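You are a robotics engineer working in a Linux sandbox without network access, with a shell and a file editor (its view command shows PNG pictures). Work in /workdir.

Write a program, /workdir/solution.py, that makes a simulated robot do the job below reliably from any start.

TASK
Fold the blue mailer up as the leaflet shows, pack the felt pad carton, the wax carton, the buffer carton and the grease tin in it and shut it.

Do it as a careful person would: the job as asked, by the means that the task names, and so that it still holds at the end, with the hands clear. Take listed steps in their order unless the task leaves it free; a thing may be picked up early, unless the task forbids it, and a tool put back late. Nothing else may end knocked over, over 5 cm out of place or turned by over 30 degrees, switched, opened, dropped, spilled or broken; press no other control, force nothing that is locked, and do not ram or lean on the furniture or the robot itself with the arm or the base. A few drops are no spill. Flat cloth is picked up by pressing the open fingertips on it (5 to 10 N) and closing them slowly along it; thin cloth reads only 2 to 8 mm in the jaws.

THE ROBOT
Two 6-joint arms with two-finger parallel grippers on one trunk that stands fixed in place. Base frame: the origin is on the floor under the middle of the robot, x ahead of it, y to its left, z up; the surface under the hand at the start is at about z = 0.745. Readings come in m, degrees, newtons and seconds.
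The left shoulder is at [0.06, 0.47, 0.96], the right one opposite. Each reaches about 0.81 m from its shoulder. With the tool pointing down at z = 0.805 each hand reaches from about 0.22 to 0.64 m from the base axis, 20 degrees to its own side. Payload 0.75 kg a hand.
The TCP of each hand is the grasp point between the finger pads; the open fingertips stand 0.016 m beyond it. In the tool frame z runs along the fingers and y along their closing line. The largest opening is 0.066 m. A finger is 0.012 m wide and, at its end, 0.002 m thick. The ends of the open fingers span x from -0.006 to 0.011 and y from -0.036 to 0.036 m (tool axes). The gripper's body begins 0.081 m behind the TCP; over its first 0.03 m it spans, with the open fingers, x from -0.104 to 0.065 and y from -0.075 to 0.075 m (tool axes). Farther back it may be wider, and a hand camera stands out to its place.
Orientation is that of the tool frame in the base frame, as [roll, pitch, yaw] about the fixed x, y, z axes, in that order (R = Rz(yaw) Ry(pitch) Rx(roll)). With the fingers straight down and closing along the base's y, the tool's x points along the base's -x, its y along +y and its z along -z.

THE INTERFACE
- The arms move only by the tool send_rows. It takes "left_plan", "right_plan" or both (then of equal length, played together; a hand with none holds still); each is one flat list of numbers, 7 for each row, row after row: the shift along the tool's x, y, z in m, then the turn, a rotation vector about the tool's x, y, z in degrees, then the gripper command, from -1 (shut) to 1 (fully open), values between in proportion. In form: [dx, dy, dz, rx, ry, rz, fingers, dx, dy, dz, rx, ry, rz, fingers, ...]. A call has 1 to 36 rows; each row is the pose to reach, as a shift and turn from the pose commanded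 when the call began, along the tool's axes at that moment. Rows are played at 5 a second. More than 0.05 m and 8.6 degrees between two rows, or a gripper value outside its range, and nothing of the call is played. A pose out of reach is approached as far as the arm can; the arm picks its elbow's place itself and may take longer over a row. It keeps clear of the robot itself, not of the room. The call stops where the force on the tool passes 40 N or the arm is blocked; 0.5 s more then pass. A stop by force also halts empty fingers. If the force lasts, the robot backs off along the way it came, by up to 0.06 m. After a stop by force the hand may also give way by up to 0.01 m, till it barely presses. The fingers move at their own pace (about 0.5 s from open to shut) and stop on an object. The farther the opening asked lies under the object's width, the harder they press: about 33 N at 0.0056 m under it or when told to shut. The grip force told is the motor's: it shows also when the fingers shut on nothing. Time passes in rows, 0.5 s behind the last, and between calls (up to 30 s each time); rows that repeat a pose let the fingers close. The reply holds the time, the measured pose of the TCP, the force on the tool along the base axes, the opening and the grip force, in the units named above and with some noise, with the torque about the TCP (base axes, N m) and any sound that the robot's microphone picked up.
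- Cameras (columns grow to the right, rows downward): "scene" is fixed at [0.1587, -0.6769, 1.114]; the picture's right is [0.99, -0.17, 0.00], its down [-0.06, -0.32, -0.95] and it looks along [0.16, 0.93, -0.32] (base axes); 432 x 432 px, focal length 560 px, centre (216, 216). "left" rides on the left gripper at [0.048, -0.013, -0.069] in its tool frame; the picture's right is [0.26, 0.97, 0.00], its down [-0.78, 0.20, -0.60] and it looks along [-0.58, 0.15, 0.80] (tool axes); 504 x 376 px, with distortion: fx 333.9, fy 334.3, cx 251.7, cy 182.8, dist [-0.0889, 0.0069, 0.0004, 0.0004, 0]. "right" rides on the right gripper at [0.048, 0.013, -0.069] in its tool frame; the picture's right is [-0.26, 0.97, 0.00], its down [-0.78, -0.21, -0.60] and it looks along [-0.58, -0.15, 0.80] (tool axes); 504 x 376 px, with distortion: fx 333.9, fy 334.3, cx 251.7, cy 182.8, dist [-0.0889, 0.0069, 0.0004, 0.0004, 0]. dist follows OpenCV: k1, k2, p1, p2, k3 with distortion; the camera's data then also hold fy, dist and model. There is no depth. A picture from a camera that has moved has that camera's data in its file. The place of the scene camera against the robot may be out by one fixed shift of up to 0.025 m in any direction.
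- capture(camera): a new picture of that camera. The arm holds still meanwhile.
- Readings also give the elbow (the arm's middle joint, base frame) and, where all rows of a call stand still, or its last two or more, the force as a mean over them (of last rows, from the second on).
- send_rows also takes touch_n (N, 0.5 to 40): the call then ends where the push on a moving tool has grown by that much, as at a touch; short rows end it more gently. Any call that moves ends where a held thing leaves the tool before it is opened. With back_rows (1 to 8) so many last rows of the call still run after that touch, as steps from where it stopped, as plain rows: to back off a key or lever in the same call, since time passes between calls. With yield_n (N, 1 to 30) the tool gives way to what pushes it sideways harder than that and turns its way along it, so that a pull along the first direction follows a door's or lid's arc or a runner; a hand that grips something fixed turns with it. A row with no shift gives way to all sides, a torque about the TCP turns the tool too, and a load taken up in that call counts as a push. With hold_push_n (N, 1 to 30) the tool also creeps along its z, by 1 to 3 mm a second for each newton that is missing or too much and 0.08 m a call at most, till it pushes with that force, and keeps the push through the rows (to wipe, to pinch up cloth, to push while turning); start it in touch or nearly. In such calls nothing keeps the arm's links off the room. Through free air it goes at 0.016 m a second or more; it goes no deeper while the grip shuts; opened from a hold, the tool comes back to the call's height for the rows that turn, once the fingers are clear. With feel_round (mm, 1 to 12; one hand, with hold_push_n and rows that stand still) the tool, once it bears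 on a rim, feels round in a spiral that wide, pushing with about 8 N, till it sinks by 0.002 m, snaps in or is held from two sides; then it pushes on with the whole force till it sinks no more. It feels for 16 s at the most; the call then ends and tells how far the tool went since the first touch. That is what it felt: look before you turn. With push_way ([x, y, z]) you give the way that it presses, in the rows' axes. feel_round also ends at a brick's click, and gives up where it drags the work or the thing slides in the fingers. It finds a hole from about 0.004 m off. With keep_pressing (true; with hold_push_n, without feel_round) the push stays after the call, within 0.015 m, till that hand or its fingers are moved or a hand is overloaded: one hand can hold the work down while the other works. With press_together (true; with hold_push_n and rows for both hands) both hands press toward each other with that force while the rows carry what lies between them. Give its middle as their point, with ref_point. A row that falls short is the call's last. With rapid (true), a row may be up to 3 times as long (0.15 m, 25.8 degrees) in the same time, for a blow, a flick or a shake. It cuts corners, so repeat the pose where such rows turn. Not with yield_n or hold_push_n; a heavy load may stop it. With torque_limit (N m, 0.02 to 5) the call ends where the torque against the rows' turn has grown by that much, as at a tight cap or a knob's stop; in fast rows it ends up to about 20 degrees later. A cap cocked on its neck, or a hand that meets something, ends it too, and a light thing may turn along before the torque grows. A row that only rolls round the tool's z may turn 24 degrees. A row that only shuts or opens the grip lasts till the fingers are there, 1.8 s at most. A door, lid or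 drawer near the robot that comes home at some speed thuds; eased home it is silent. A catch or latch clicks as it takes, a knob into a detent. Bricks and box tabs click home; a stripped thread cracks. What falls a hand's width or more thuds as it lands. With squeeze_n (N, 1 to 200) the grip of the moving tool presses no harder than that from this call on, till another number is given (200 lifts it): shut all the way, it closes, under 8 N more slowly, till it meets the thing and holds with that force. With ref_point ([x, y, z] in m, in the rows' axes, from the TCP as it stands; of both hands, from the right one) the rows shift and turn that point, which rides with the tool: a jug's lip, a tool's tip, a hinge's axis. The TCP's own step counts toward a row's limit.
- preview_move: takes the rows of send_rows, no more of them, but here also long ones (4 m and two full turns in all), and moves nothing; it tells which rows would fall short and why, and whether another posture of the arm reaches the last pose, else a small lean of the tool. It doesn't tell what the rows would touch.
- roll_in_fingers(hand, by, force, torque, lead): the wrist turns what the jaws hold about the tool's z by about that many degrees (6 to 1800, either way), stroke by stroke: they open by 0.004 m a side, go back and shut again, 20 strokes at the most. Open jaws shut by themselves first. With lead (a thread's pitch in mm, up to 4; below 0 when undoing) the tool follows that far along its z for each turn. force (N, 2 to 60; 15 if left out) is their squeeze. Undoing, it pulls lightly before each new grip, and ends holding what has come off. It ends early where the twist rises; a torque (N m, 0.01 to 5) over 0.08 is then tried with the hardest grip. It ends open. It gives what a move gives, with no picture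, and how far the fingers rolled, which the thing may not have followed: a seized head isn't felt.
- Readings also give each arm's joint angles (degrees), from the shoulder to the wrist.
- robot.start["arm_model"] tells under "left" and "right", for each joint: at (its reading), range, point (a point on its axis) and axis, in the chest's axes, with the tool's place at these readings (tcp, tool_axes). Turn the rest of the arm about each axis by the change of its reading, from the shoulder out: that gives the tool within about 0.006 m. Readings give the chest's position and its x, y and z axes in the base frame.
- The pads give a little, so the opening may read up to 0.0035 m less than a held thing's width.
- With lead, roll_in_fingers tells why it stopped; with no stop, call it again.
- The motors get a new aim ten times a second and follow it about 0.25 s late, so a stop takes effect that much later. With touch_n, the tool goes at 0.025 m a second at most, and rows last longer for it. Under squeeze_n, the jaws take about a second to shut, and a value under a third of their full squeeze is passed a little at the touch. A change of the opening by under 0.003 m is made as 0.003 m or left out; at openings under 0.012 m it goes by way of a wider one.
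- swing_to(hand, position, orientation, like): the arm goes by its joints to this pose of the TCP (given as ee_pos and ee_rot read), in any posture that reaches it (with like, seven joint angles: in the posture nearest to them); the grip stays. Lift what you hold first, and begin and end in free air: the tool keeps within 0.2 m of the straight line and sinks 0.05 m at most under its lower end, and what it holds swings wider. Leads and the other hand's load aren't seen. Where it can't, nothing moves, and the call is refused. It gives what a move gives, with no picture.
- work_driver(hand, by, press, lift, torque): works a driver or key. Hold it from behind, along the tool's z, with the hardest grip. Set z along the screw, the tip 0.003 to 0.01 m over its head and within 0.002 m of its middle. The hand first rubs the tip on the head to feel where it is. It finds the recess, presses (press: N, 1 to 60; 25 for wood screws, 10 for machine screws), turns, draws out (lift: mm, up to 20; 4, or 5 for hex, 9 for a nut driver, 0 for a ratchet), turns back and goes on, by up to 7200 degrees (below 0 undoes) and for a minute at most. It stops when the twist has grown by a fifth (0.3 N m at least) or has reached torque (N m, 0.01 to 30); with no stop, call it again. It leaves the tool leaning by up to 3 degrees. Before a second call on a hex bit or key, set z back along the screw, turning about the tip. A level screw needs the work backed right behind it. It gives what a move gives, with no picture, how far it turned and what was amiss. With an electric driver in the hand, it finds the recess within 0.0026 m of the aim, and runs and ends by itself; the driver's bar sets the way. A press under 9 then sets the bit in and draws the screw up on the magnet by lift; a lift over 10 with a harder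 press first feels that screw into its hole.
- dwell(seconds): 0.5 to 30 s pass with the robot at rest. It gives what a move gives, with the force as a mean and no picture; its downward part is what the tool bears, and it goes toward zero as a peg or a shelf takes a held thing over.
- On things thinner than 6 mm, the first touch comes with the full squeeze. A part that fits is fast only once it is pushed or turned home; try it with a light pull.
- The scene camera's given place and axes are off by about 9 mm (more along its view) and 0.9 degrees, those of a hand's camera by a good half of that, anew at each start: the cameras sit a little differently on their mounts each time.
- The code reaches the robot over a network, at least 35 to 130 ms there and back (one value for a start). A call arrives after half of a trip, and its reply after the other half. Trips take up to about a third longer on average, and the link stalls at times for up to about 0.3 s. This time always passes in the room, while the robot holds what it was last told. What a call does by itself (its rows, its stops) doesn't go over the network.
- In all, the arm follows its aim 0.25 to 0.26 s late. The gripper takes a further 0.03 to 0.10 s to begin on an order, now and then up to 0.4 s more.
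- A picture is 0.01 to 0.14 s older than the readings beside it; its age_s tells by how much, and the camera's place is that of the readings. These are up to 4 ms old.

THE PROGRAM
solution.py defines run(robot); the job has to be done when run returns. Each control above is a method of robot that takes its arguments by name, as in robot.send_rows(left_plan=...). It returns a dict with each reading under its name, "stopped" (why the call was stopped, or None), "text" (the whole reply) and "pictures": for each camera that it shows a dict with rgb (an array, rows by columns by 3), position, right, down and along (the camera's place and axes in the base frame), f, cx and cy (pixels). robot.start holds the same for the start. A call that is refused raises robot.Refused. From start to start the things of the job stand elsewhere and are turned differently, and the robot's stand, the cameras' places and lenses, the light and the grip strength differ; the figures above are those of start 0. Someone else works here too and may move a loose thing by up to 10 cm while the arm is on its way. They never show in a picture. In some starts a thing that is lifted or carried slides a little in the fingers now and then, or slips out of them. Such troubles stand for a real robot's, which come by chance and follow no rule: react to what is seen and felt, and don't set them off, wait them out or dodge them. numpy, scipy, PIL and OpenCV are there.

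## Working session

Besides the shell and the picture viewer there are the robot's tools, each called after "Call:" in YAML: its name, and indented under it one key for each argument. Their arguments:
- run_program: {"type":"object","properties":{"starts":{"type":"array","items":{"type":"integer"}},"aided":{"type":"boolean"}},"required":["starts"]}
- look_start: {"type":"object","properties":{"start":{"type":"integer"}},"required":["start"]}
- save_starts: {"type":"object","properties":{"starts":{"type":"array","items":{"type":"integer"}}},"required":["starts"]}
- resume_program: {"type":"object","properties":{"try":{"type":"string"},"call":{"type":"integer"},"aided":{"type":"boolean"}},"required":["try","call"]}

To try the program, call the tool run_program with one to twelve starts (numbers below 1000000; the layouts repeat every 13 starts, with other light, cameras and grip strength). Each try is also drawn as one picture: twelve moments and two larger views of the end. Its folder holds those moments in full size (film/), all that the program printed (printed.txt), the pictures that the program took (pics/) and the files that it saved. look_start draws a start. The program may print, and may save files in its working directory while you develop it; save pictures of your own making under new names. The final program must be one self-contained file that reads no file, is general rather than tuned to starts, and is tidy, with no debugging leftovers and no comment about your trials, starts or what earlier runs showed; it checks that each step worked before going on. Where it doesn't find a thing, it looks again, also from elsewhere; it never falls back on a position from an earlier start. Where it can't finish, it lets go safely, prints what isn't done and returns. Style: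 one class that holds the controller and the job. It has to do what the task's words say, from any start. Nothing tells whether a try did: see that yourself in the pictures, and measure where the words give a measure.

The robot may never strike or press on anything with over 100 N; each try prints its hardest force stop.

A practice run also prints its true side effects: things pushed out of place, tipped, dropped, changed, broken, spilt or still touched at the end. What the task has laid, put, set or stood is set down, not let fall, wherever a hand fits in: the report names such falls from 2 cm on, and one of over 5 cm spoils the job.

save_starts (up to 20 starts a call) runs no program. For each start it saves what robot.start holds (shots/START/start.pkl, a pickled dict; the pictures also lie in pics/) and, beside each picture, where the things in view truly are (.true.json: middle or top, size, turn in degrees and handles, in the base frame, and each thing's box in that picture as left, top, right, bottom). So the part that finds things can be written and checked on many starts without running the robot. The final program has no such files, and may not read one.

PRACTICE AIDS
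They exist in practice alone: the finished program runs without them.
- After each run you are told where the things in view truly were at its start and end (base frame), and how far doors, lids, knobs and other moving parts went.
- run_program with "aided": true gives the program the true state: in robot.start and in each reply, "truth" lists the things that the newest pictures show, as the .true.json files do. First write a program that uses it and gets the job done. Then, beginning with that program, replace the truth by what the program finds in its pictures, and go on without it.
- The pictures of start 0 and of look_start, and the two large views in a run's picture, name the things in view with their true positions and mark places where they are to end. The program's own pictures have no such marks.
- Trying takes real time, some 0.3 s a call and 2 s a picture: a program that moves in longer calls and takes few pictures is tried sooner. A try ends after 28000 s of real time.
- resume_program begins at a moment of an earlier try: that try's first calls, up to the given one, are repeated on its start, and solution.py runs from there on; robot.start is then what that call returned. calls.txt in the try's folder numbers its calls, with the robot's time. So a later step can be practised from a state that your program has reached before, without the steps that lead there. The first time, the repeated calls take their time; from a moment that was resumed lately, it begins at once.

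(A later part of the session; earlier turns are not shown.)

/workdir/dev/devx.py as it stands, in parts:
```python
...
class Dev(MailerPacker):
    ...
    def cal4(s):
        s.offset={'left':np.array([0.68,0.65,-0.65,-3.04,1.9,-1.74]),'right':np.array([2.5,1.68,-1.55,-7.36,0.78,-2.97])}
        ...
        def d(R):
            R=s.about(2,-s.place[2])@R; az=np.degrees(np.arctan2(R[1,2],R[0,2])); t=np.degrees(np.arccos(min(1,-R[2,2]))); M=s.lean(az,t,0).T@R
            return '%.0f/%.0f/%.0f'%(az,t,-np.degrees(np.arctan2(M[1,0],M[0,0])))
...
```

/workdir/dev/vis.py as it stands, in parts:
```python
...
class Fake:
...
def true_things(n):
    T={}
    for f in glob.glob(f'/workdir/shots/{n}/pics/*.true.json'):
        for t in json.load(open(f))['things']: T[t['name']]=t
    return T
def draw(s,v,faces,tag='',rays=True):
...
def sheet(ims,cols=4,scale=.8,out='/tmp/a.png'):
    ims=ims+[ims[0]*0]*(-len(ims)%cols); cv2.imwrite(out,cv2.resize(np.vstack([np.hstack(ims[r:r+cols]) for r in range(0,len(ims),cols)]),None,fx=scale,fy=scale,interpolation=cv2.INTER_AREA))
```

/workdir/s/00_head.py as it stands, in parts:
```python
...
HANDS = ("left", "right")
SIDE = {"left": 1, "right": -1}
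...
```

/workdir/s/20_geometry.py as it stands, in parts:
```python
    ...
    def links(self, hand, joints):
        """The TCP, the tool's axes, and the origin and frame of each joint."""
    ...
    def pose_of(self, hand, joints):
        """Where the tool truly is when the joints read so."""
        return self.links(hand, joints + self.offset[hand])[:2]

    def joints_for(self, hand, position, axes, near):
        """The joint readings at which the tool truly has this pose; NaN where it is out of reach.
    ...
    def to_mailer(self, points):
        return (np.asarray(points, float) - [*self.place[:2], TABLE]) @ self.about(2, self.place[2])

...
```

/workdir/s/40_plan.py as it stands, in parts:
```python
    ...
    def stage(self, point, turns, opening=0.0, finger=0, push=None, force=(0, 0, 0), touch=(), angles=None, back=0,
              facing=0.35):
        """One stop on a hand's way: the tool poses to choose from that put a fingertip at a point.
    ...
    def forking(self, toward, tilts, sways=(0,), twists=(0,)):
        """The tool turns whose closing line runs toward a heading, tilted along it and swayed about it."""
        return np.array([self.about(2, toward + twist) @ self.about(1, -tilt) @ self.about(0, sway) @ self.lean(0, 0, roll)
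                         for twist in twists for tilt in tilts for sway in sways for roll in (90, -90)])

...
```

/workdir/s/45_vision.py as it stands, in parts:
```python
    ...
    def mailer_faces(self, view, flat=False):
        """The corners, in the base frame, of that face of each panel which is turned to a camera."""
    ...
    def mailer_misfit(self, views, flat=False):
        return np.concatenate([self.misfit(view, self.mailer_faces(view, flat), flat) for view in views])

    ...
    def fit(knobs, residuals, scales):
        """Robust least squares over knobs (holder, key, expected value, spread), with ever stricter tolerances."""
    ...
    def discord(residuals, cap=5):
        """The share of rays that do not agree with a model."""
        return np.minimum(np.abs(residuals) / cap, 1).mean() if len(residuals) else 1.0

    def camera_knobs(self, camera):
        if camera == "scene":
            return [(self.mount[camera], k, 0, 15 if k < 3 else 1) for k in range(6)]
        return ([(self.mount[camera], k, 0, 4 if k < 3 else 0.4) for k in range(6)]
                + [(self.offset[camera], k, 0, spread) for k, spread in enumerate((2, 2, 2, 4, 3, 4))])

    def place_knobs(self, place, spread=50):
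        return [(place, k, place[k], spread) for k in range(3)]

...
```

Call:
run_program:
  starts: [0,4,5,8,12]
  aided: true

```text
start 0: the program ran to its end; ended at 55 s after 22 calls; force stops 0; side effects: none; picture: runs/085_start0/film.png
truly, at the start (base frame, m): blue mailer middle [0.284, 0.305, 0.746], turned -96.0 degrees; felt pad carton middle [0.331, -0.221, 0.763], turned 160.0 degrees; blue mailer inside top [0.288, 0.305, 0.748], turned -96.0 degrees; wax carton middle [0.354, -0.157, 0.763], turned 160.0 degrees; buffer carton middle [0.376, -0.095, 0.763], turned 160.0 degrees; grease tin middle [0.361, -0.015, 0.763], turned 160.0 degrees; spares board middle [0.364, -0.129, 0.749], turned 160.0 degrees; blue mailer right back ear middle [0.362, 0.168, 0.746], turned to 0.0 degrees (shut 90.0, open 0.0); blue mailer back wall middle [0.377, 0.295, 0.746], turned to -0.0 degrees (shut 90.0, open 0.0); blue mailer right outer wall middle [0.269, 0.17, 0.746], turned to 0.0 degrees (shut 90.0, open 0.0); blue mailer right lid wing middle [0.457, 0.169, 0.746], turned to 0.0 degrees (shut 90.0, open 0.0); blue mailer right wall top middle [0.265, 0.134, 0.746], turned to 0.0 degrees (shut 90.0, open 0.0); blue mailer right inner wall middle [0.261, 0.099, 0.746], turned to 0.0 degrees (shut 90.0, open 0.0); blue mailer lid middle [0.469, 0.284, 0.746], turned to -0.0 degrees (shut 90.0, open 0.0); blue mailer right front ear middle [0.177, 0.189, 0.746], turned to -0.0 degrees (shut 90.0, open 0.0); blue mailer front wall middle [0.19, 0.315, 0.746], turned to 0.0 degrees (shut 90.0, open 0.0)
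truly, at the end (base frame, m): blue mailer middle [0.284, 0.305, 0.746], turned -96.0 degrees; felt pad carton middle [0.331, -0.221, 0.763], turned 160.0 degrees; blue mailer inside top [0.288, 0.305, 0.748], turned -96.0 degrees; wax carton middle [0.354, -0.157, 0.763], turned 160.0 degrees; buffer carton middle [0.376, -0.095, 0.763], turned 160.0 degrees; grease tin middle [0.361, -0.015, 0.763], turned 160.0 degrees; spares board middle [0.364, -0.129, 0.749], turned 160.0 degrees; blue mailer right inner wall middle [0.261, 0.099, 0.746], turned to 0.0 degrees (shut 90.0, open 0.0); blue mailer left front ear middle [0.206, 0.442, 0.746], turned to -0.0 degrees (shut 90.0, open 0.0); blue mailer right wall top middle [0.265, 0.134, 0.746], turned to 0.0 degrees (shut 90.0, open 0.0); blue mailer left inner wall middle [0.307, 0.511, 0.746], turned to 0.0 degrees (shut 90.0, open 0.0); blue mailer left wall top middle [0.303, 0.476, 0.746], turned to 0.0 degrees (shut 90.0, open 0.0); blue mailer left outer wall middle [0.299, 0.44, 0.746], turned to 0.0 degrees (shut 90.0, open 0.0); blue mailer right outer wall middle [0.269, 0.17, 0.746], turned to 0.0 degrees (shut 90.0, open 0.0); blue mailer right back ear middle [0.362, 0.168, 0.746], turned to 0.0 degrees (shut 90.0, open 0.0); blue mailer front wall middle [0.19, 0.315, 0.746], turned to 0.0 degrees (shut 90.0, open 0.0)
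truly, parts that move: blue mailer right back ear turns from 90 (shut) to 0 (open) degrees: 0 at the start, 0 to 0 on the way, 0 at the end; blue mailer back wall turns from 90 (shut) to 0 (open) degrees: -0 at the start, -0 to -0 on the way, -0 at the end; blue mailer right outer wall turns from 90 (shut) to 0 (open) degrees: 0 at the start, 0 to 0 on the way, 0 at the end; blue mailer right lid wing turns from 90 (shut) to 0 (open) degrees: 0 at the start, 0 to 0 on the way, 0 at the end; blue mailer right wall top turns from 90 (shut) to 0 (open) degrees: 0 at the start, 0 to 0 on the way, 0 at the end; blue mailer right inner wall turns from 90 (shut) to 0 (open) degrees: 0 at the start, 0 to 0 on the way, 0 at the end; blue mailer lid turns from 90 (shut) to 0 (open) degrees: -0 at the start, -0 to -0 on the way, -0 at the end; blue mailer right front ear turns from 90 (shut) to 0 (open) degrees: -0 at the start, -0 to -0 on the way, -0 at the end
ERR the left arm was stopped: out of reach
 M284,305,-6

start 4: the program ran to its end; ended at 184 s after 89 calls; force stops 0; side effects: none; picture: runs/085_start4/film.png
truly, at the start (base frame, m): blue mailer middle [0.386, 0.152, 0.746], turned -84.0 degrees; felt pad carton middle [0.424, -0.345, 0.763], turned -169.0 degrees; blue mailer inside top [0.389, 0.152, 0.748], turned -84.0 degrees; wax carton middle [0.411, -0.278, 0.763], turned -169.0 degrees; buffer carton middle [0.398, -0.213, 0.763], turned -169.0 degrees; grease tin middle [0.343, -0.153, 0.763], turned -169.0 degrees; blue mailer front wall middle [0.292, 0.143, 0.746], turned to 0.0 degrees (shut 90.0, open 0.0); blue mailer right front ear middle [0.306, 0.016, 0.746], turned to -0.0 degrees (shut 90.0, open 0.0);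 blue mailer right outer wall middle [0.399, 0.017, 0.746], turned to 0.0 degrees (shut 90.0, open 0.0); blue mailer right wall top middle [0.402, -0.019, 0.746], turned to 0.0 degrees (shut 90.0, open 0.0); blue mailer back wall middle [0.479, 0.161, 0.746], turned to -0.0 degrees (shut 90.0, open 0.0); spares board middle [0.405, -0.249, 0.749], turned -169.0 degrees; blue mailer right back ear middle [0.49, 0.034, 0.746], turned to 0.0 degrees (shut 90.0, open 0.0); blue mailer left front ear middle [0.281, 0.27, 0.746], turned to -0.0 degrees (shut 90.0, open 0.0); blue mailer right inner wall middle [0.406, -0.054, 0.746], turned to 0.0 degrees (shut 90.0, open 0.0); blue mailer left outer wall middle [0.372, 0.287, 0.746], turned to 0.0 degrees (shut 90.0, open 0.0)
truly, at the end (base frame, m): blue mailer middle [0.387, 0.152, 0.747], turned -84.0 degrees; felt pad carton middle [0.424, -0.345, 0.763], turned -169.0 degrees; blue mailer inside top [0.391, 0.152, 0.748], turned -84.0 degrees; wax carton middle [0.411, -0.278, 0.763], turned -169.0 degrees; buffer carton middle [0.398, -0.213, 0.763], turned -169.0 degrees; grease tin middle [0.343, -0.153, 0.763], turned -169.0 degrees; blue mailer left inner wall middle [0.367, 0.358, 0.747], turned to 0.0 degrees (shut 90.0, open 0.0); blue mailer right inner wall middle [0.407, -0.054, 0.747], turned to -0.0 degrees (shut 90.0, open 0.0); blue mailer left wall top middle [0.37, 0.323, 0.747], turned to 0.0 degrees (shut 90.0, open 0.0); blue mailer right wall top middle [0.403, -0.019, 0.747], turned to -0.0 degrees (shut 90.0, open 0.0); spares board middle [0.405, -0.249, 0.749], turned -169.0 degrees; blue mailer left outer wall middle [0.374, 0.287, 0.747], turned to 0.0 degrees (shut 90.0, open 0.0);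 blue mailer right outer wall middle [0.4, 0.016, 0.747], turned to 0.0 degrees (shut 90.0, open 0.0); blue mailer left front ear middle [0.282, 0.27, 0.747], turned to 0.0 degrees (shut 90.0, open 0.0); blue mailer right front ear middle [0.307, 0.016, 0.747], turned to 0.0 degrees (shut 90.0, open 0.0); blue mailer left back ear middle [0.467, 0.287, 0.747], turned to 0.0 degrees (shut 90.0, open 0.0)
truly, parts that move: blue mailer front wall turns from 90 (shut) to 0 (open) degrees: 0 at the start, 0 to 0 on the way, 0 at the end; blue mailer right front ear turns from 90 (shut) to 0 (open) degrees: -0 at the start, -0 to -0 on the way, 0 at the end; blue mailer right outer wall turns from 90 (shut) to 0 (open) degrees: 0 at the start, 0 to 0 on the way, 0 at the end; blue mailer right wall top turns from 90 (shut) to 0 (open) degrees: 0 at the start, 0 to 0 on the way, -0 at the end; blue mailer back wall turns from 90 (shut) to 0 (open) degrees: -0 at the start, -0 to -0 on the way, -0 at the end; blue mailer right back ear turns from 90 (shut) to 0 (open) degrees: 0 at the start, 0 to 0 on the way, 0 at the end; blue mailer left front ear turns from 90 (shut) to 0 (open) degrees: -0 at the start, -0 to -0 on the way, 0 at the end; blue mailer right inner wall turns from 90 (shut) to 0 (open) degrees: 0 at the start, 0 to 0 on the way, -0 at the end
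t 110 place err [-5.3 -0.2 -0.4] disc 0.11 0.07 0.11 0.09 0.08 0.13 0.13 0.10 0.14 0.08 0.10 0.17 0.11 0.12 0.21 0.14 0.08
left [ 1.   0.3 -0.4 -2.9  1.7 -1.4] [ 0.2  3.6  8.5  0.5 -0.2 -0.2]
right [ 2.6  0.5 -0.1 -7.1  0.4 -2.9] [-5.7 -2.1  0.8  0.2  0.6  0.4]
[ 6.1 -0.9 -4.8 -0.5  0.4  0. ]
touch 1.8 2.5 3.2 x 2.9 2.9

start 5: the program ran to its end; ended at 24 s after 10 calls; force stops 0; side effects: none; picture: runs/085_start5/film.png
truly, at the start (base frame, m): blue mailer middle [0.372, 0.346, 0.746], turned -95.0 degrees; felt pad carton middle [0.607, -0.103, 0.763], turned -69.0 degrees; blue mailer inside top [0.376, 0.346, 0.748], turned -95.0 degrees; wax carton middle [0.543, -0.127, 0.763], turned -69.0 degrees; buffer carton middle [0.481, -0.151, 0.763], turned -69.0 degrees; grease tin middle [0.431, -0.215, 0.763], turned -69.0 degrees; blue mailer right outer wall middle [0.36, 0.211, 0.746], turned to 0.0 degrees (shut 90.0, open 0.0); blue mailer right wall top middle [0.357, 0.175, 0.746], turned to 0.0 degrees (shut 90.0, open 0.0); blue mailer right back ear middle [0.453, 0.211, 0.746], turned to 0.0 degrees (shut 90.0, open 0.0); blue mailer right front ear middle [0.268, 0.227, 0.746], turned to -0.0 degrees (shut 90.0, open 0.0); blue mailer right inner wall middle [0.354, 0.14, 0.746], turned to 0.0 degrees (shut 90.0, open 0.0); blue mailer back wall middle [0.466, 0.338, 0.746], turned to -0.0 degrees (shut 90.0, open 0.0); blue mailer front wall middle [0.279, 0.354, 0.746], turned to 0.0 degrees (shut 90.0, open 0.0); blue mailer right lid wing middle [0.548, 0.214, 0.746], turned to 0.0 degrees (shut 90.0, open 0.0); blue mailer lid middle [0.558, 0.33, 0.746], turned to -0.0 degrees (shut 90.0, open 0.0); blue mailer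 left outer wall middle [0.384, 0.482, 0.746], turned to 0.0 degrees (shut 90.0, open 0.0)
truly, at the end (base frame, m): blue mailer middle [0.372, 0.346, 0.746], turned -95.0 degrees; felt pad carton middle [0.607, -0.103, 0.763], turned -69.0 degrees; blue mailer inside top [0.376, 0.346, 0.748], turned -95.0 degrees; wax carton middle [0.543, -0.127, 0.763], turned -69.0 degrees; buffer carton middle [0.481, -0.151, 0.763], turned -69.0 degrees; grease tin middle [0.431, -0.215, 0.763], turned -69.0 degrees; blue mailer left front ear middle [0.291, 0.481, 0.746], turned to -0.0 degrees (shut 90.0, open 0.0); blue mailer front wall middle [0.279, 0.354, 0.746], turned to 0.0 degrees (shut 90.0, open 0.0); blue mailer left outer wall middle [0.384, 0.482, 0.746], turned to 0.0 degrees (shut 90.0, open 0.0); blue mailer left wall top middle [0.387, 0.517, 0.746], turned to 0.0 degrees (shut 90.0, open 0.0); blue mailer right front ear middle [0.268, 0.227, 0.746], turned to -0.0 degrees (shut 90.0, open 0.0); blue mailer left inner wall middle [0.39, 0.552, 0.746], turned to 0.0 degrees (shut 90.0, open 0.0); blue mailer right outer wall middle [0.36, 0.211, 0.746], turned to 0.0 degrees (shut 90.0, open 0.0); blue mailer left back ear middle [0.476, 0.465, 0.746], turned to 0.0 degrees (shut 90.0, open 0.0); blue mailer back wall middle [0.466, 0.338, 0.746], turned to -0.0 degrees (shut 90.0, open 0.0); blue mailer right wall top middle [0.357, 0.175, 0.746], turned to 0.0 degrees (shut 90.0, open 0.0)
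truly, parts that move: blue mailer right outer wall turns from 90 (shut) to 0 (open) degrees: 0 at the start, 0 to 0 on the way, 0 at the end; blue mailer right wall top turns from 90 (shut) to 0 (open) degrees: 0 at the start, 0 to 0 on the way, 0 at the end; blue mailer right back ear turns from 90 (shut) to 0 (open) degrees: 0 at the start, 0 to 0 on the way, 0 at the end; blue mailer right front ear turns from 90 (shut) to 0 (open) degrees: -0 at the start, -0 to -0 on the way, -0 at the end; blue mailer right inner wall turns from 90 (shut) to 0 (open) degrees: 0 at the start, 0 to 0 on the way, 0 at the end; blue mailer back wall turns from 90 (shut) to 0 (open) degrees: -0 at the start, -0 to -0 on the way, -0 at the end; blue mailer front wall turns from 90 (shut) to 0 (open) degrees: 0 at the start, 0 to 0 on the way, 0 at the end; blue mailer right lid wing turns from 90 (shut) to 0 (open) degrees: 0 at the start, 0 to 0 on the way, 0 at the end
ERR the left arm was stopped: out of reach
 M372,346,-5

start 8: the program ran to its end; ended at 198 s after 94 calls; force stops 0; side effects: none; picture: runs/085_start8/film.png
truly, at the start (base frame, m): blue mailer middle [0.322, 0.092, 0.746], turned -75.0 degrees; felt pad carton middle [0.477, -0.218, 0.763], turned -23.0 degrees; blue mailer inside top [0.326, 0.093, 0.748], turned -75.0 degrees; wax carton middle [0.45, -0.281, 0.763], turned -23.0 degrees; buffer carton middle [0.425, -0.341, 0.763], turned -23.0 degrees; grease tin middle [0.436, -0.422, 0.763], turned -23.0 degrees; spares board middle [0.439, -0.308, 0.749], turned -23.0 degrees; blue mailer front wall middle [0.231, 0.068, 0.746], turned to 0.0 degrees (shut 90.0, open 0.0); blue mailer right front ear middle [0.265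, -0.055, 0.746], turned to -0.0 degrees (shut 90.0, open 0.0); blue mailer right outer wall middle [0.357, -0.04, 0.746], turned to 0.0 degrees (shut 90.0, open 0.0); blue mailer right inner wall middle [0.375, -0.108, 0.746], turned to 0.0 degrees (shut 90.0, open 0.0); blue mailer right wall top middle [0.366, -0.074, 0.746], turned to 0.0 degrees (shut 90.0, open 0.0); blue mailer back wall middle [0.413, 0.116, 0.746], turned to -0.0 degrees (shut 90.0, open 0.0); blue mailer right back ear middle [0.444, -0.008, 0.746], turned to 0.0 degrees (shut 90.0, open 0.0); blue mailer left front ear middle [0.2, 0.191, 0.746], turned to -0.0 degrees (shut 90.0, open 0.0); blue mailer left outer wall middle [0.287, 0.223, 0.746], turned to 0.0 degrees (shut 90.0, open 0.0)
truly, at the end (base frame, m): blue mailer middle [0.35, 0.055, 0.747], turned -82.0 degrees; felt pad carton middle [0.477, -0.218, 0.763], turned -23.0 degrees; blue mailer inside top [0.354, 0.056, 0.748], turned -82.0 degrees; wax carton middle [0.45, -0.281, 0.763], turned -23.0 degrees; buffer carton middle [0.425, -0.341, 0.763], turned -23.0 degrees; grease tin middle [0.436, -0.422, 0.763], turned -23.0 degrees; blue mailer right inner wall middle [0.381, -0.149, 0.755], turned to 1.3 degrees (shut 90.0, open 0.0); blue mailer right wall top middle [0.376, -0.114, 0.751], turned to 1.7 degrees (shut 90.0, open 0.0); blue mailer right outer wall middle [0.37, -0.079, 0.748], turned to 3.5 degrees (shut 90.0, open 0.0); blue mailer left inner wall middle [0.32, 0.26, 0.747], turned to 0.5 degrees (shut 90.0, open 0.0); blue mailer right front ear middle [0.277, -0.084, 0.748], turned to 1.0 degrees (shut 90.0, open 0.0); spares board middle [0.439, -0.308, 0.749], turned -23.0 degrees; blue mailer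 left wall top middle [0.325, 0.225, 0.747], turned to 0.5 degrees (shut 90.0, open 0.0); blue mailer right back ear middle [0.461, -0.057, 0.747], turned to 1.1 degrees (shut 90.0, open 0.0); blue mailer left front ear middle [0.24, 0.168, 0.747], turned to 0.2 degrees (shut 90.0, open 0.0); blue mailer left outer wall middle [0.33, 0.19, 0.747], turned to 0.1 degrees (shut 90.0, open 0.0)
truly, parts that move: blue mailer front wall turns from 90 (shut) to 0 (open) degrees: 0 at the start, 0 to 1 on the way, 1 at the end; blue mailer right front ear turns from 90 (shut) to 0 (open) degrees: -0 at the start, -0 to 1 on the way, 1 at the end; blue mailer right outer wall turns from 90 (shut) to 0 (open) degrees: 0 at the start, -0.1 to 3.6 on the way, 3.5 at the end; blue mailer right inner wall turns from 90 (shut) to 0 (open) degrees: 0 at the start, 0 to 1.3 on the way, 1.3 at the end; blue mailer right wall top turns from 90 (shut) to 0 (open) degrees: 0 at the start, 0 to 1.7 on the way, 1.7 at the end; blue mailer back wall turns from 90 (shut) to 0 (open) degrees: -0 at the start, -1.9 to -0 on the way, -0 at the end; blue mailer right back ear turns from 90 (shut) to 0 (open) degrees: 0 at the start, 0 to 1.1 on the way, 1.1 at the end; blue mailer left front ear turns from 90 (shut) to 0 (open) degrees: -0 at the start, -0 to 0.2 on the way, 0.2 at the end
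t 107 place err [-0.9 -2.6 -0.8] disc 0.11 0.07 0.09 0.13 0.09 0.13 0.07 0.09 0.11 0.10 0.07 0.09 0.08 0.10 0.06 0.07 0.07
left [ 1.7  0.1 -0.3 -3.3 -0.4 -2.2] [-4.3 -0.8  9.2 -0.3  0.1  0.2]
right [-0.7  0.1  0.4 -0.5  2.7  0.3] [  6.4   2.  -12.1   0.5   0.   -0.1]
[  4.3  -6.  -21.8   0.2   1.1   0.9]
touch 2.8 1.8 2.4 0.3 1.6 1.1

start 12: the program ran to its end; ended at 25 s after 12 calls; force stops 0; side effects: none; picture: runs/085_start12/film.png
truly, at the start (base frame, m): blue mailer middle [0.431, 0.313, 0.746], turned -71.0 degrees; felt pad carton middle [0.464, -0.048, 0.763], turned 46.0 degrees; blue mailer inside top [0.435, 0.315, 0.748], turned -71.0 degrees; wax carton middle [0.513, -0.095, 0.763], turned 46.0 degrees; buffer carton middle [0.56, -0.141, 0.763], turned 46.0 degrees; grease tin middle [0.64, -0.159, 0.763], turned 46.0 degrees; blue mailer right front ear middle [0.385, 0.163, 0.746], turned to -0.0 degrees (shut 90.0, open 0.0); blue mailer front wall middle [0.342, 0.283, 0.746], turned to 0.0 degrees (shut 90.0, open 0.0); blue mailer right outer wall middle [0.475, 0.185, 0.746], turned to 0.0 degrees (shut 90.0, open 0.0); blue mailer right wall top middle [0.487, 0.151, 0.746], turned to 0.0 degrees (shut 90.0, open 0.0); blue mailer right inner wall middle [0.499, 0.117, 0.746], turned to 0.0 degrees (shut 90.0, open 0.0); blue mailer left front ear middle [0.302, 0.404, 0.746], turned to -0.0 degrees (shut 90.0, open 0.0); blue mailer right back ear middle [0.56, 0.223, 0.746], turned to 0.0 degrees (shut 90.0, open 0.0); blue mailer back wall middle [0.52, 0.344, 0.746], turned to -0.0 degrees (shut 90.0, open 0.0); blue mailer left outer wall middle [0.387, 0.442, 0.746], turned to 0.0 degrees (shut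 90.0, open 0.0)
truly, at the end (base frame, m): blue mailer middle [0.431, 0.313, 0.746], turned -71.0 degrees; felt pad carton middle [0.464, -0.048, 0.763], turned 46.0 degrees; blue mailer inside top [0.435, 0.315, 0.748], turned -71.0 degrees; wax carton middle [0.513, -0.095, 0.763], turned 46.0 degrees; buffer carton middle [0.56, -0.141, 0.763], turned 46.0 degrees; grease tin middle [0.64, -0.159, 0.763], turned 46.0 degrees; blue mailer left front ear middle [0.302, 0.404, 0.746], turned to -0.0 degrees (shut 90.0, open 0.0); blue mailer left wall top middle [0.375, 0.476, 0.746], turned to 0.0 degrees (shut 90.0, open 0.0); blue mailer front wall middle [0.342, 0.283, 0.746], turned to 0.0 degrees (shut 90.0, open 0.0); blue mailer left outer wall middle [0.387, 0.442, 0.746], turned to 0.0 degrees (shut 90.0, open 0.0); blue mailer left inner wall middle [0.364, 0.509, 0.746], turned to 0.0 degrees (shut 90.0, open 0.0); blue mailer left back ear middle [0.477, 0.464, 0.746], turned to 0.0 degrees (shut 90.0, open 0.0); blue mailer right front ear middle [0.385, 0.163, 0.746], turned to -0.0 degrees (shut 90.0, open 0.0); blue mailer back wall middle [0.52, 0.344, 0.746], turned to -0.0 degrees (shut 90.0, open 0.0); blue mailer right outer wall middle [0.475, 0.185, 0.746], turned to 0.0 degrees (shut 90.0, open 0.0); blue mailer left lid wing middle [0.57, 0.484, 0.746], turned to 0.0 degrees (shut 90.0, open 0.0)
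truly, parts that move: blue mailer right front ear turns from 90 (shut) to 0 (open) degrees: -0 at the start, -0 to -0 on the way, -0 at the end; blue mailer front wall turns from 90 (shut) to 0 (open) degrees: 0 at the start, 0 to 0 on the way, 0 at the end; blue mailer right outer wall turns from 90 (shut) to 0 (open) degrees: 0 at the start, 0 to 0 on the way, 0 at the end; blue mailer right wall top turns from 90 (shut) to 0 (open) degrees: 0 at the start, 0 to 0 on the way, 0 at the end; blue mailer right inner wall turns from 90 (shut) to 0 (open) degrees: 0 at the start, 0 to 0 on the way, 0 at the end; blue mailer left front ear turns from 90 (shut) to 0 (open) degrees: -0 at the start, -0 to -0 on the way, -0 at the end; blue mailer right back ear turns from 90 (shut) to 0 (open) degrees: 0 at the start, 0 to 0 on the way, 0 at the end; blue mailer back wall turns from 90 (shut) to 0 (open) degrees: -0 at the start, -0 to -0 on the way, -0 at the end
ERR the left arm was stopped: out of reach
 M431,313,19
```

```bash
cd /workdir; tail -6 runs/085_start0/calls.txt | cut -c1-400; tail -5 runs/085_start5/calls.txt | cut -c1-400; python3 - <<'P'
import pickle,numpy as np
for n in (0,5,12):
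    S=pickle.load(open(f'/workdir/runs/085_start{n}/states.pkl','rb'))
    for k in sorted(S)[-4:]: print(n,k,{h:S[k]['joints'][h].round() for h in('left','right')},S[k]['sent']['left'][0].round())
P
```

```text
17 49.3 s send_rows
18 49.3 s capture
19 53.7 s send_rows
20 54.5 s swing_to
21 55.3 s swing_to
22 55.3 s capture
6 17.0 s capture
7 22.1 s send_rows
8 22.9 s swing_to
9 23.8 s swing_to
10 23.9 s capture
0 36.1 {'left': array([ 154.,  -46.,  151.,  -44.,  108., -109.]), 'right': array([62., 24., 77.,  0., 80., 61.])} [  98.  342. 1022.]
0 42.8 {'left': array([  52.,  -47.,  160.,  -36.,   35., -140.]), 'right': array([62., 24., 77.,  0., 80., 61.])} [244. 347. 941.]
0 49.3 {'left': array([ -33.,   13.,   99.,   16.,   95., -132.]), 'right': array([62., 24., 77.,  0., 80., 61.])} [358. 595. 962.]
0 55.3 {'left': array([ -86.,  -41.,  146.,   18.,   99., -142.]), 'right': array([62., 24., 77.,  0., 80., 61.])} [127. 524. 977.]
5 9.9 {'left': array([-32.,  46.,  59.,  52., 107., 112.]), 'right': array([-35.,   3.,  99.,   0.,  80., -35.])} [532. 587. 959.]
5 16.9 {'left': array([ 41., -52., 159., -10.,  28., 115.]), 'right': array([-35.,   3.,  99.,   0.,  80., -35.])} [244. 333. 963.]
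5 23.8 {'left': array([-35., -54., 161.,  34.,  71.,  87.]), 'right': array([-35.,   3.,  99.,   0.,  80., -35.])} [200. 441. 929.]
12 9.1 {'left': array([-11.,  51.,  41.,  43., 101., 132.]), 'right': array([-35.,   2.,  93.,   0.,  87., -34.])} [605. 439. 961.]
12 13.2 {'left': array([ -5.,  -7., 120.,  34.,  44., 159.]), 'right': array([-35.,   2.,  93.,   0.,  87., -34.])} [454. 425. 993.]
12 19.0 {'left': array([ 71., -35., 147., -44.,  44., 146.]), 'right': array([-35.,   2.,  93.,   0.,  87., -34.])} [233. 264. 984.]
12 24.8 {'left': array([ 17., -33., 153.,   6.,  60.,  74.]), 'right': array([-35.,   2.,  93.,  -0.,  87., -35.])} [198. 410. 898.]
```

View /workdir/runs/085_start8/film.png

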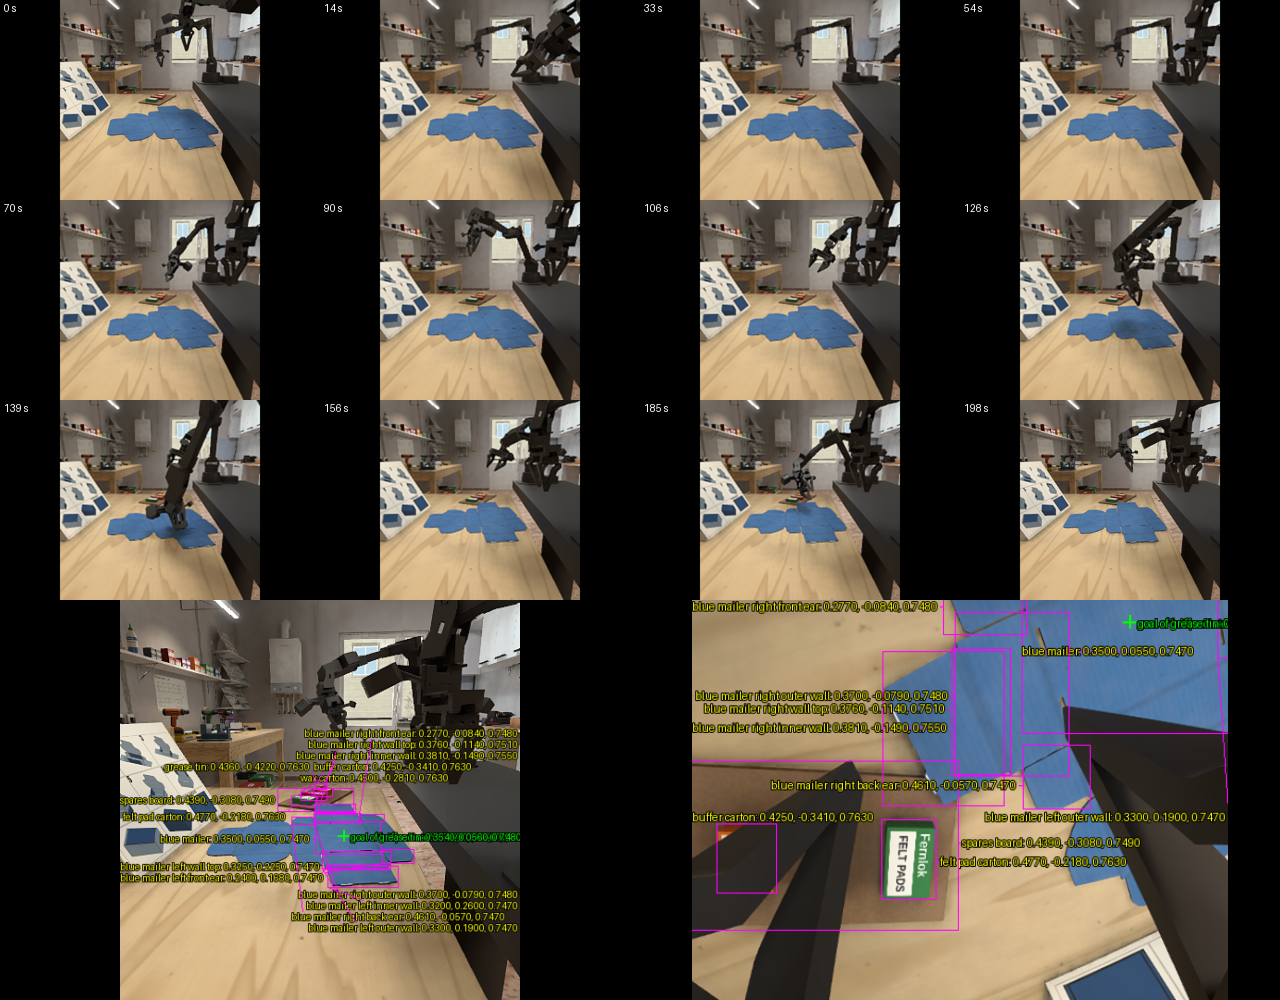

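```bash
cd /workdir; cat > /tmp/t2.py <<'E'
exec(open('/workdir/dev/vis.py').read())
for run,n,true in ((85,4,(386,152,6)),(85,8,(322,92,15))):
    V=pickle.load(open(f'/workdir/runs/{run:03d}_start{n}/views.pkl','rb'))
    S=pickle.load(open(f'/workdir/runs/{run:03d}_start{n}/states.pkl','rb')); S=S[max(S)]
    s=Dev(Fake(n)); s.__dict__.update(copy.deepcopy(S))
    m=true_things(n)['blue mailer']; print(m['centre'],m['yaw'])
    Q={}
    for h in HANDS:
        sg=SIDE[h]; Q[h]=[]
        for u,v,t in ((0,160*sg,7),(100,160*sg,56),(-60,30*sg,30),(100,-100*sg,30)):
            st=s.stage(np.array([u,v,0.]),s.forking(-90*sg,[t]),66); q=s.joints_for(h,st['position'],st['axes'],1); Q[h].append(q[np.nan_to_num(np.abs(q[:,5]),nan=999).argmin()])
    def tips(): return np.array([s.to_mailer(s.pose_of(h,np.array(Q[h]))[0]) for h in HANDS])
    t0=tips()
    def refit(tag,V=V,fix=None,z=4):
        s.__dict__.update(copy.deepcopy(S))
        kn=[k for c in s.mount for k in s.camera_knobs(c)]
        kn=[(a,b,c,z if d==4 and any(a is s.mount[h] for h in HANDS) else d) for a,b,c,d in kn]
        if fix is not None: s.place[:]=fix
        else: kn+=s.place_knobs(s.place)
        s.fit(kn,lambda:s.mailer_misfit(V,True),(8,4,2,1.5,1,1,1,1))
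        r=s.mailer_misfit(V,True)
        print(tag,'place',(s.place-true).round(1),'disc %.4f'%s.discord(r,3),'L',s.offset['left'].round(1),s.mount['left'][:3].round(),'R',s.offset['right'].round(1),s.mount['right'][:3].round(),'\n   dtip',*[d.round(1) for d in (tips()-t0).reshape(-1,3)])
    refit('free'); refit('fixed',fix=true); refit('wide',z=10); refit('even',V=V[::2]); refit('odd',V=V[1::2])
    if n==4:
        s.__dict__.update(copy.deepcopy(S)); sheet([draw(s,v,s.mailer_faces(v,True),str(i),False) for i,v in enumerate(V[:16])],4,.75)
        s.cal4(); s.place[:]=true; print('cal4',*[d.round(1) for d in (tips()-t0).reshape(-1,3)])
E
python3 /tmp/t2.py
```

```text
[0.386, 0.152, 0.746] -84.0
free place [-5.2 -0.2 -0.4] disc 0.1156 L [ 1.   0.3 -0.4 -2.9  1.7 -1.4] [0. 4. 8.] R [ 2.6  0.5 -0.1 -7.1  0.4 -2.9] [-6. -2.  1.] 
   dtip [-0. -0. -0.] [-0. -0. -0.] [-0. -0. -0.] [ 0. -0. -0.] [-0. -0.  0.] [0. 0. 0.] [-0. -0.  0.] [nan nan nan]
fixed place [0. 0. 0.] disc 0.1348 L [ 0.5 -0.  -0.4 -2.9  1.6 -1.6] [-0.  4. 11.] R [ 2.2  0.5 -0.2 -7.2  0.3 -3.4] [-4. -2.  4.] 
   dtip [-1.3  2.2  1.9] [-1.4  3.1  1.8] [-1.3  2.1  1.9] [-1.   2.2  3.2] [-2.9 -1.4  1.1] [-2.9 -3.2  1. ] [-1.3 -0.6  1.3] [nan nan nan]
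wide place [-5.2 -0.3 -0.4] disc 0.1156 L [ 1.   0.3 -0.4 -2.9  1.7 -1.4] [0. 4. 9.] R [ 2.6  0.5 -0.1 -7.1  0.4 -2.9] [-6. -2.  1.] 
   dtip [-0.  0.  0.] [-0.  0.  0.] [-0.  0.  0.] [-0.  0.  0.] [ 0.  0. -0.] [ 0.   0.1 -0. ] [-0.  0. -0.] [nan nan nan]
even place [-2.1  3.8  0.1] disc 0.0951 L [ 0.4  0.4 -0.5 -2.9  1.7 -1.5] [-0.  3.  8.] R [ 2.4  0.2  0.1 -7.4  0.3 -3.1] [-6. -6.  5.] 
   dtip [-0.4 -0.7 -0.4] [-0.6 -0.5 -0.5] [-0.1 -0.9 -0.4] [ 0.2 -0.3 -0.7] [-2.9 -5.   2.6] [-3.8 -6.   2.1] [-1.9 -4.3  2.6] [nan nan nan]
odd place [-7.5 -4.3 -0.3] disc 0.0955 L [ 1.3 -0.  -0.2 -2.9  1.6 -1.1] [-0.  6. 10.] R [ 2.6  0.1  0.4 -7.4  0.4 -2.6] [-7. -1. -1.] 
   dtip [1.6 2.2 1.2] [1.9 1.5 1.4] [0.8 3.1 1.3] [-0.   1.3  2.1] [1.6 2.5 1.5] [0.8 3.1 1. ] [1.8 2.7 1.3] [nan nan nan]
cal4 [-3.2  2.  -1.5] [-3.5  1.5 -1.6] [-3.5  1.4 -1.5] [-3.9  2.  -2.6] [-3.6  1.5 -4.1] [-4.8  0.5 -4.2] [-3.5  2.4 -4.3] [nan nan nan]
[0.322, 0.092, 0.746] -75.0
free place [-0.9 -2.6 -0.8] disc 0.0901 L [ 1.7  0.1 -0.3 -3.3 -0.4 -2.2] [-4. -1.  9.] R [-0.7  0.1  0.4 -0.5  2.6  0.3] [  6.   2. -12.] 
   dtip [ 0. -0. -0.] [ 0. -0. -0.] [ 0.  0. -0.] [-0. -0. -0.] [-0. -0.  0.] [-0. -0.  0.] [-0. -0.  0.] [nan nan nan]
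fixed place [0. 0. 0.] disc 0.1064 L [ 1.4  0.2 -0.2 -3.3 -0.4 -1.8] [-6. -1.  7.] R [-0.6 -0.   0.3 -0.7  2.5 -0.3] [  6.   3. -10.] 
   dtip [ 1.8 -0.3 -0.8] [ 1.5 -1.7 -0.6] [ 1.2  0.2 -1. ] [ 0.1 -1.2 -1.4] [-2.9 -0.9  1.3] [-3.5 -2.6  0.9] [-1.7 -0.1  1.4] [nan nan nan]
wide place [-0.9 -2.7 -0.8] disc 0.0901 L [ 1.7  0.1 -0.3 -3.3 -0.4 -2.2] [-4. -1.  9.] R [-0.7  0.1  0.4 -0.5  2.7  0.3] [  6.   2. -12.] 
   dtip [0. 0. 0.] [0. 0. 0.] [0. 0. 0.] [-0.   0.   0.1] [ 0.   0.1 -0.1] [ 0.   0.1 -0.1] [ 0.   0.1 -0.1] [nan nan nan]
even place [-0.7 -3.  -0.5] disc 0.0781 L [ 1.6  0.1 -0.3 -3.2 -0.4 -2.3] [-5.  0.  9.] R [-0.7 -0.4  0.8 -0.4  2.5  0. ] [  4.   1. -11.] 
   dtip [1.3 0.4 0.1] [1.7 0.3 0.2] [1.  0.4 0.2] [0.6 0.2 0.2] [-1.8  0.7  2.5] [-1.2  0.4  2.8] [-1.1  0.6  2.7] [nan nan nan]
odd place [-2.7 -1.5 -0.5] disc 0.0839 L [ 1.9 -1.1  0.9 -3.2 -0.5 -2. ] [1. 1. 9.] R [-0.5  0.3  0.2 -0.5  2.7  0.1] [  8.   3. -12.] 
   dtip [-1.5  2.6  3.1] [-2.2 -1.2  4.6] [-1.   3.5  3.6] [-2.3 -0.   5.3] [-0.3  0.4 -1.4] [-0.5  0.  -1.5] [-0.2  0.6 -1.5] [nan nan nan]
```

View /tmp/a.png

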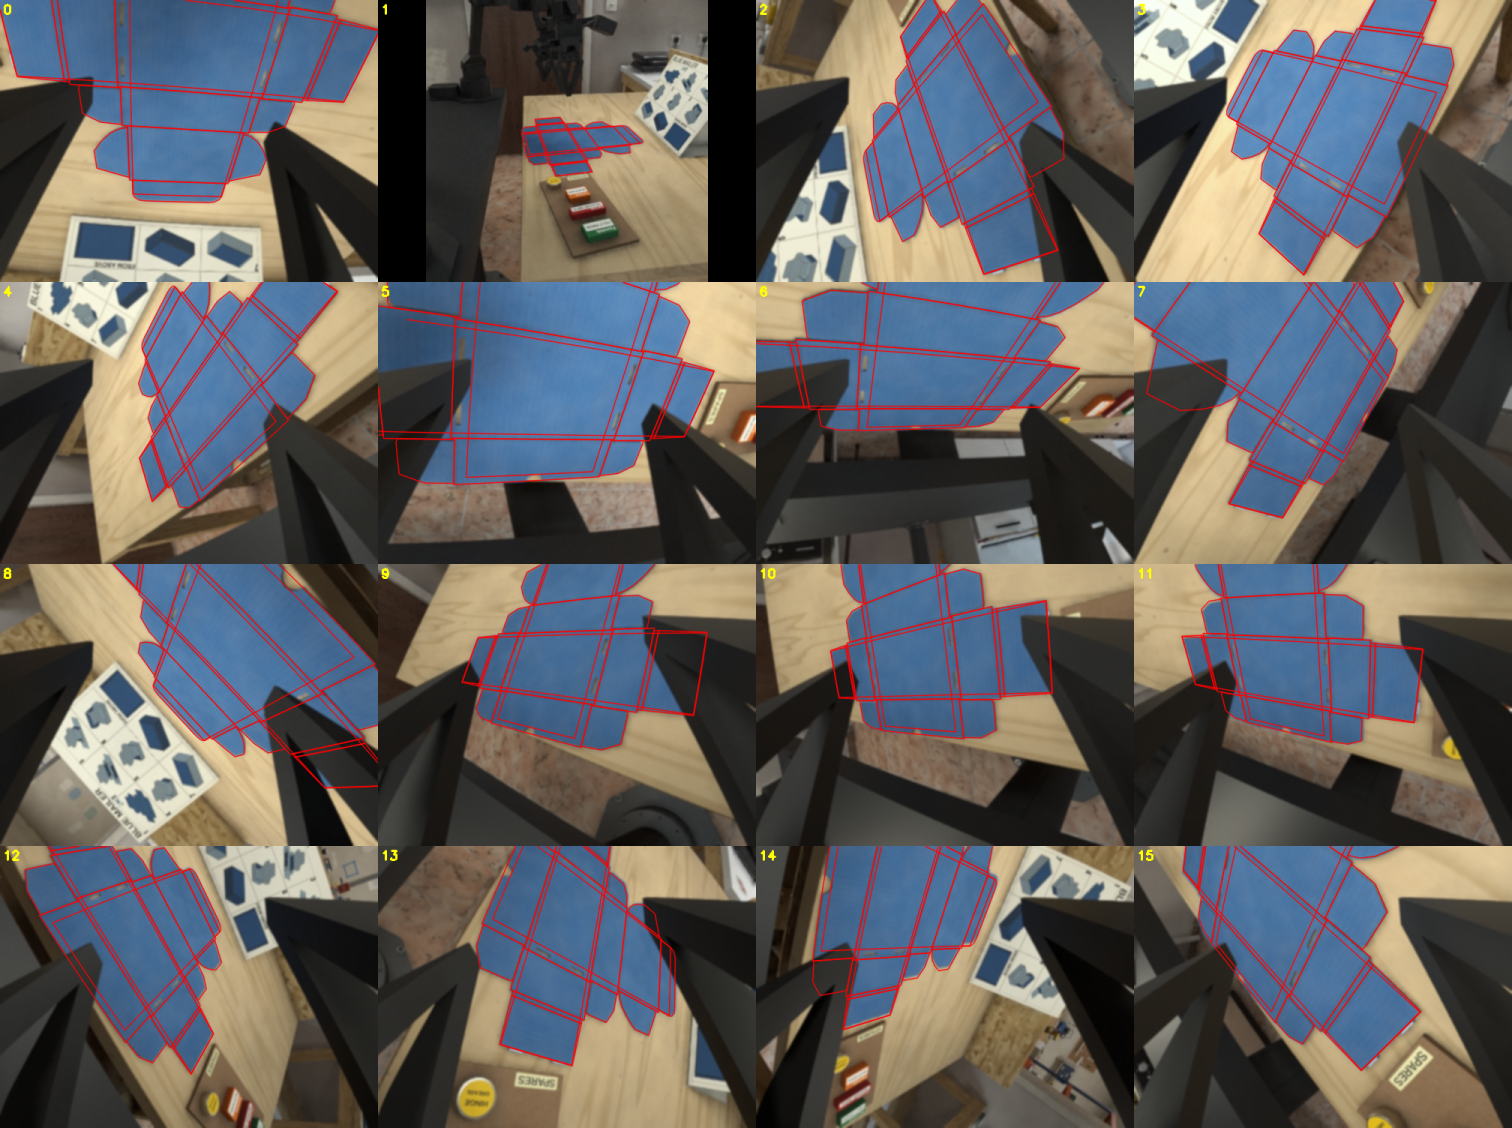

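```bash
cd /workdir; cat > /tmp/t3.py <<'E'
exec(open('/workdir/dev/vis.py').read())
class X(Dev):
    def weight(s,hand,joints):
        position, axes, origins, frames = s.links(hand, joints); sign=-SIDE[hand]
        pivots = [frame[:, k] * g for frame, k, g in zip(frames, (2, 1, 1, 0, 1, 0), (sign, 1, 1, sign, 1, sign))]
        masses = ((0.79, origins[1] + frames[1] @ [20, 0, 230]), (0.32, origins[2] + frames[2] @ [105, 0, 0]),
                  (0.41, origins[2] + frames[2] @ [250, 0, 0]), (0.115, origins[3] + frames[4] @ [46, 0, 10]), (0.6, position + axes @ [-25, 0, -95]))
        return np.array([sum(np.cross(centre - origins[j], [0, 0, -9.81 * mass]) @ pivots[j] for mass, centre in masses[max(j - 1, 0):]) for j in range(6)])/1000
    def camera_pose(s,v):
        position, axes = v["pose"]; error = s.mount[v["camera"]]+v.get('own',0)
        position, axes = position + error[:3], axes @ Rotation.from_rotvec(error[3:], degrees=True).as_matrix()
        if v["joints"] is None: return position, axes
        h=v['camera']; q=v['joints']
        if 'w' not in v: v['w']=s.weight(h,q)
        q=q+s.flex*v['w']+s.play_*np.tanh(v['w']/.03)+s.scale[h]*(q-[20,0,100,0,70,0])/100+s.back*v.get('dir',0)
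        origin, frame = s.pose_of(h,q); origin=origin+s.base[h]
        return origin + frame @ position, frame @ axes
def load(run,n):
    V=pickle.load(open(f'/workdir/runs/{run:03d}_start{n}/views.pkl','rb'))
    S=pickle.load(open(f'/workdir/runs/{run:03d}_start{n}/states.pkl','rb')); S=S[max(S)]
    s=X(Fake(n)); s.__dict__.update(copy.deepcopy(S))
    for h in HANDS:
        W=[v for v in V if v['camera']==h]
        for a,b in zip(W,W[1:]): b['dir']=np.sign(b['joints']-a['joints'])
    return s,V,S
if __name__=='__main__':
  for run,n,true in ((85,4,(386,152,6)),(85,8,(322,92,15))):
    s,V,S=load(run,n)
    for tag in ('none','flex','play','scale','base','back','own'):
        s.__dict__.update(copy.deepcopy(S)); s.flex=np.zeros(6); s.play_=np.zeros(6); s.back=np.zeros(6); s.scale={h:np.zeros(6) for h in HANDS}; s.base={h:np.zeros(3) for h in HANDS}
        kn=[k for c in s.mount for k in s.camera_knobs(c)]+s.place_knobs(s.place)
        if tag=='flex': kn+=[(s.flex,k,0,1) for k in range(1,6)]
        if tag=='play': kn+=[(s.play_,k,0,1) for k in range(3,6)]
        if tag=='back': kn+=[(s.back,k,0,1) for k in range(6)]
        if tag=='scale': kn+=[(s.scale[h],k,0,1) for k in range(6) for h in HANDS]
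        if tag=='base': kn+=[(s.base[h],k,0,5) for k in range(3) for h in HANDS]
        if tag=='own':
            for v in V:
                v['own']=np.zeros(6); s.fit([(v['own'],k,0,5 if k<3 else 1) for k in range(6)],lambda:s.mailer_misfit([v],True),(4,2,1,1,1)); print('  ',v['camera'][0],v['own'].round(1),end='')
        else: s.fit(kn,lambda:s.mailer_misfit(V,True),(4,2,1.5,1,1,1))
        print(tag,'place',(s.place-true).round(1),'disc %.4f'%s.discord(s.mailer_misfit(V,True),3),{'flex':s.flex,'play':s.play_,'back':s.back,'scale':np.array(list(s.scale.values())),'base':np.array(list(s.base.values()))}.get(tag,np.zeros(0)).round(2).tolist())
E
python3 /tmp/t3.py
```

```text
none place [-5.3 -0.2 -0.4] disc 0.1156 []
flex place [-6.2 -1.1 -0.4] disc 0.1089 [0.0, 0.01, 0.1, -0.02, -0.26, -1.83]
play place [-5.6 -1.1 -0.3] disc 0.1076 [0.0, 0.0, 0.0, -0.02, -0.03, -0.19]
scale place [-5.   0.2 -0.4] disc 0.1132 [[-0.27, -0.19, -0.2, 0.02, -0.0, -0.02], [-0.55, 0.01, 0.08, 0.22, 0.15, -0.06]]
base place [-2.6 -0.7 -0.1] disc 0.1045 [[-0.69, -4.24, 1.4], [0.17, 5.96, 1.57]]
back place [-4.5 -0.6 -0.2] disc 0.1111 [-0.04, -0.1, -0.14, 0.03, -0.05, -0.09]Traceback (most recent call last):
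  File "/tmp/t3.py", line 39, in <module>
    v['own']=np.zeros(6); s.fit([(v['own'],k,0,5 if k<3 else 1) for k in range(6)],lambda:s.mailer_misfit([v],True),(4,2,1,1,1)); print('  ',v['camera'][0],v['own'].round(1),end='')
                          ~~~~~^^^^^^^^^^^^^^^^^^^^^^^^^^^^^^^^^^^^^^^^^^^^^^^^^^^^^^^^^^^^^^^^^^^^^^^^^^^^^^^^^^^^^^^^^^^^^^^^^
  File "core", line 599, in fit
ValueError: Integers to negative integer powers are not allowed.
```

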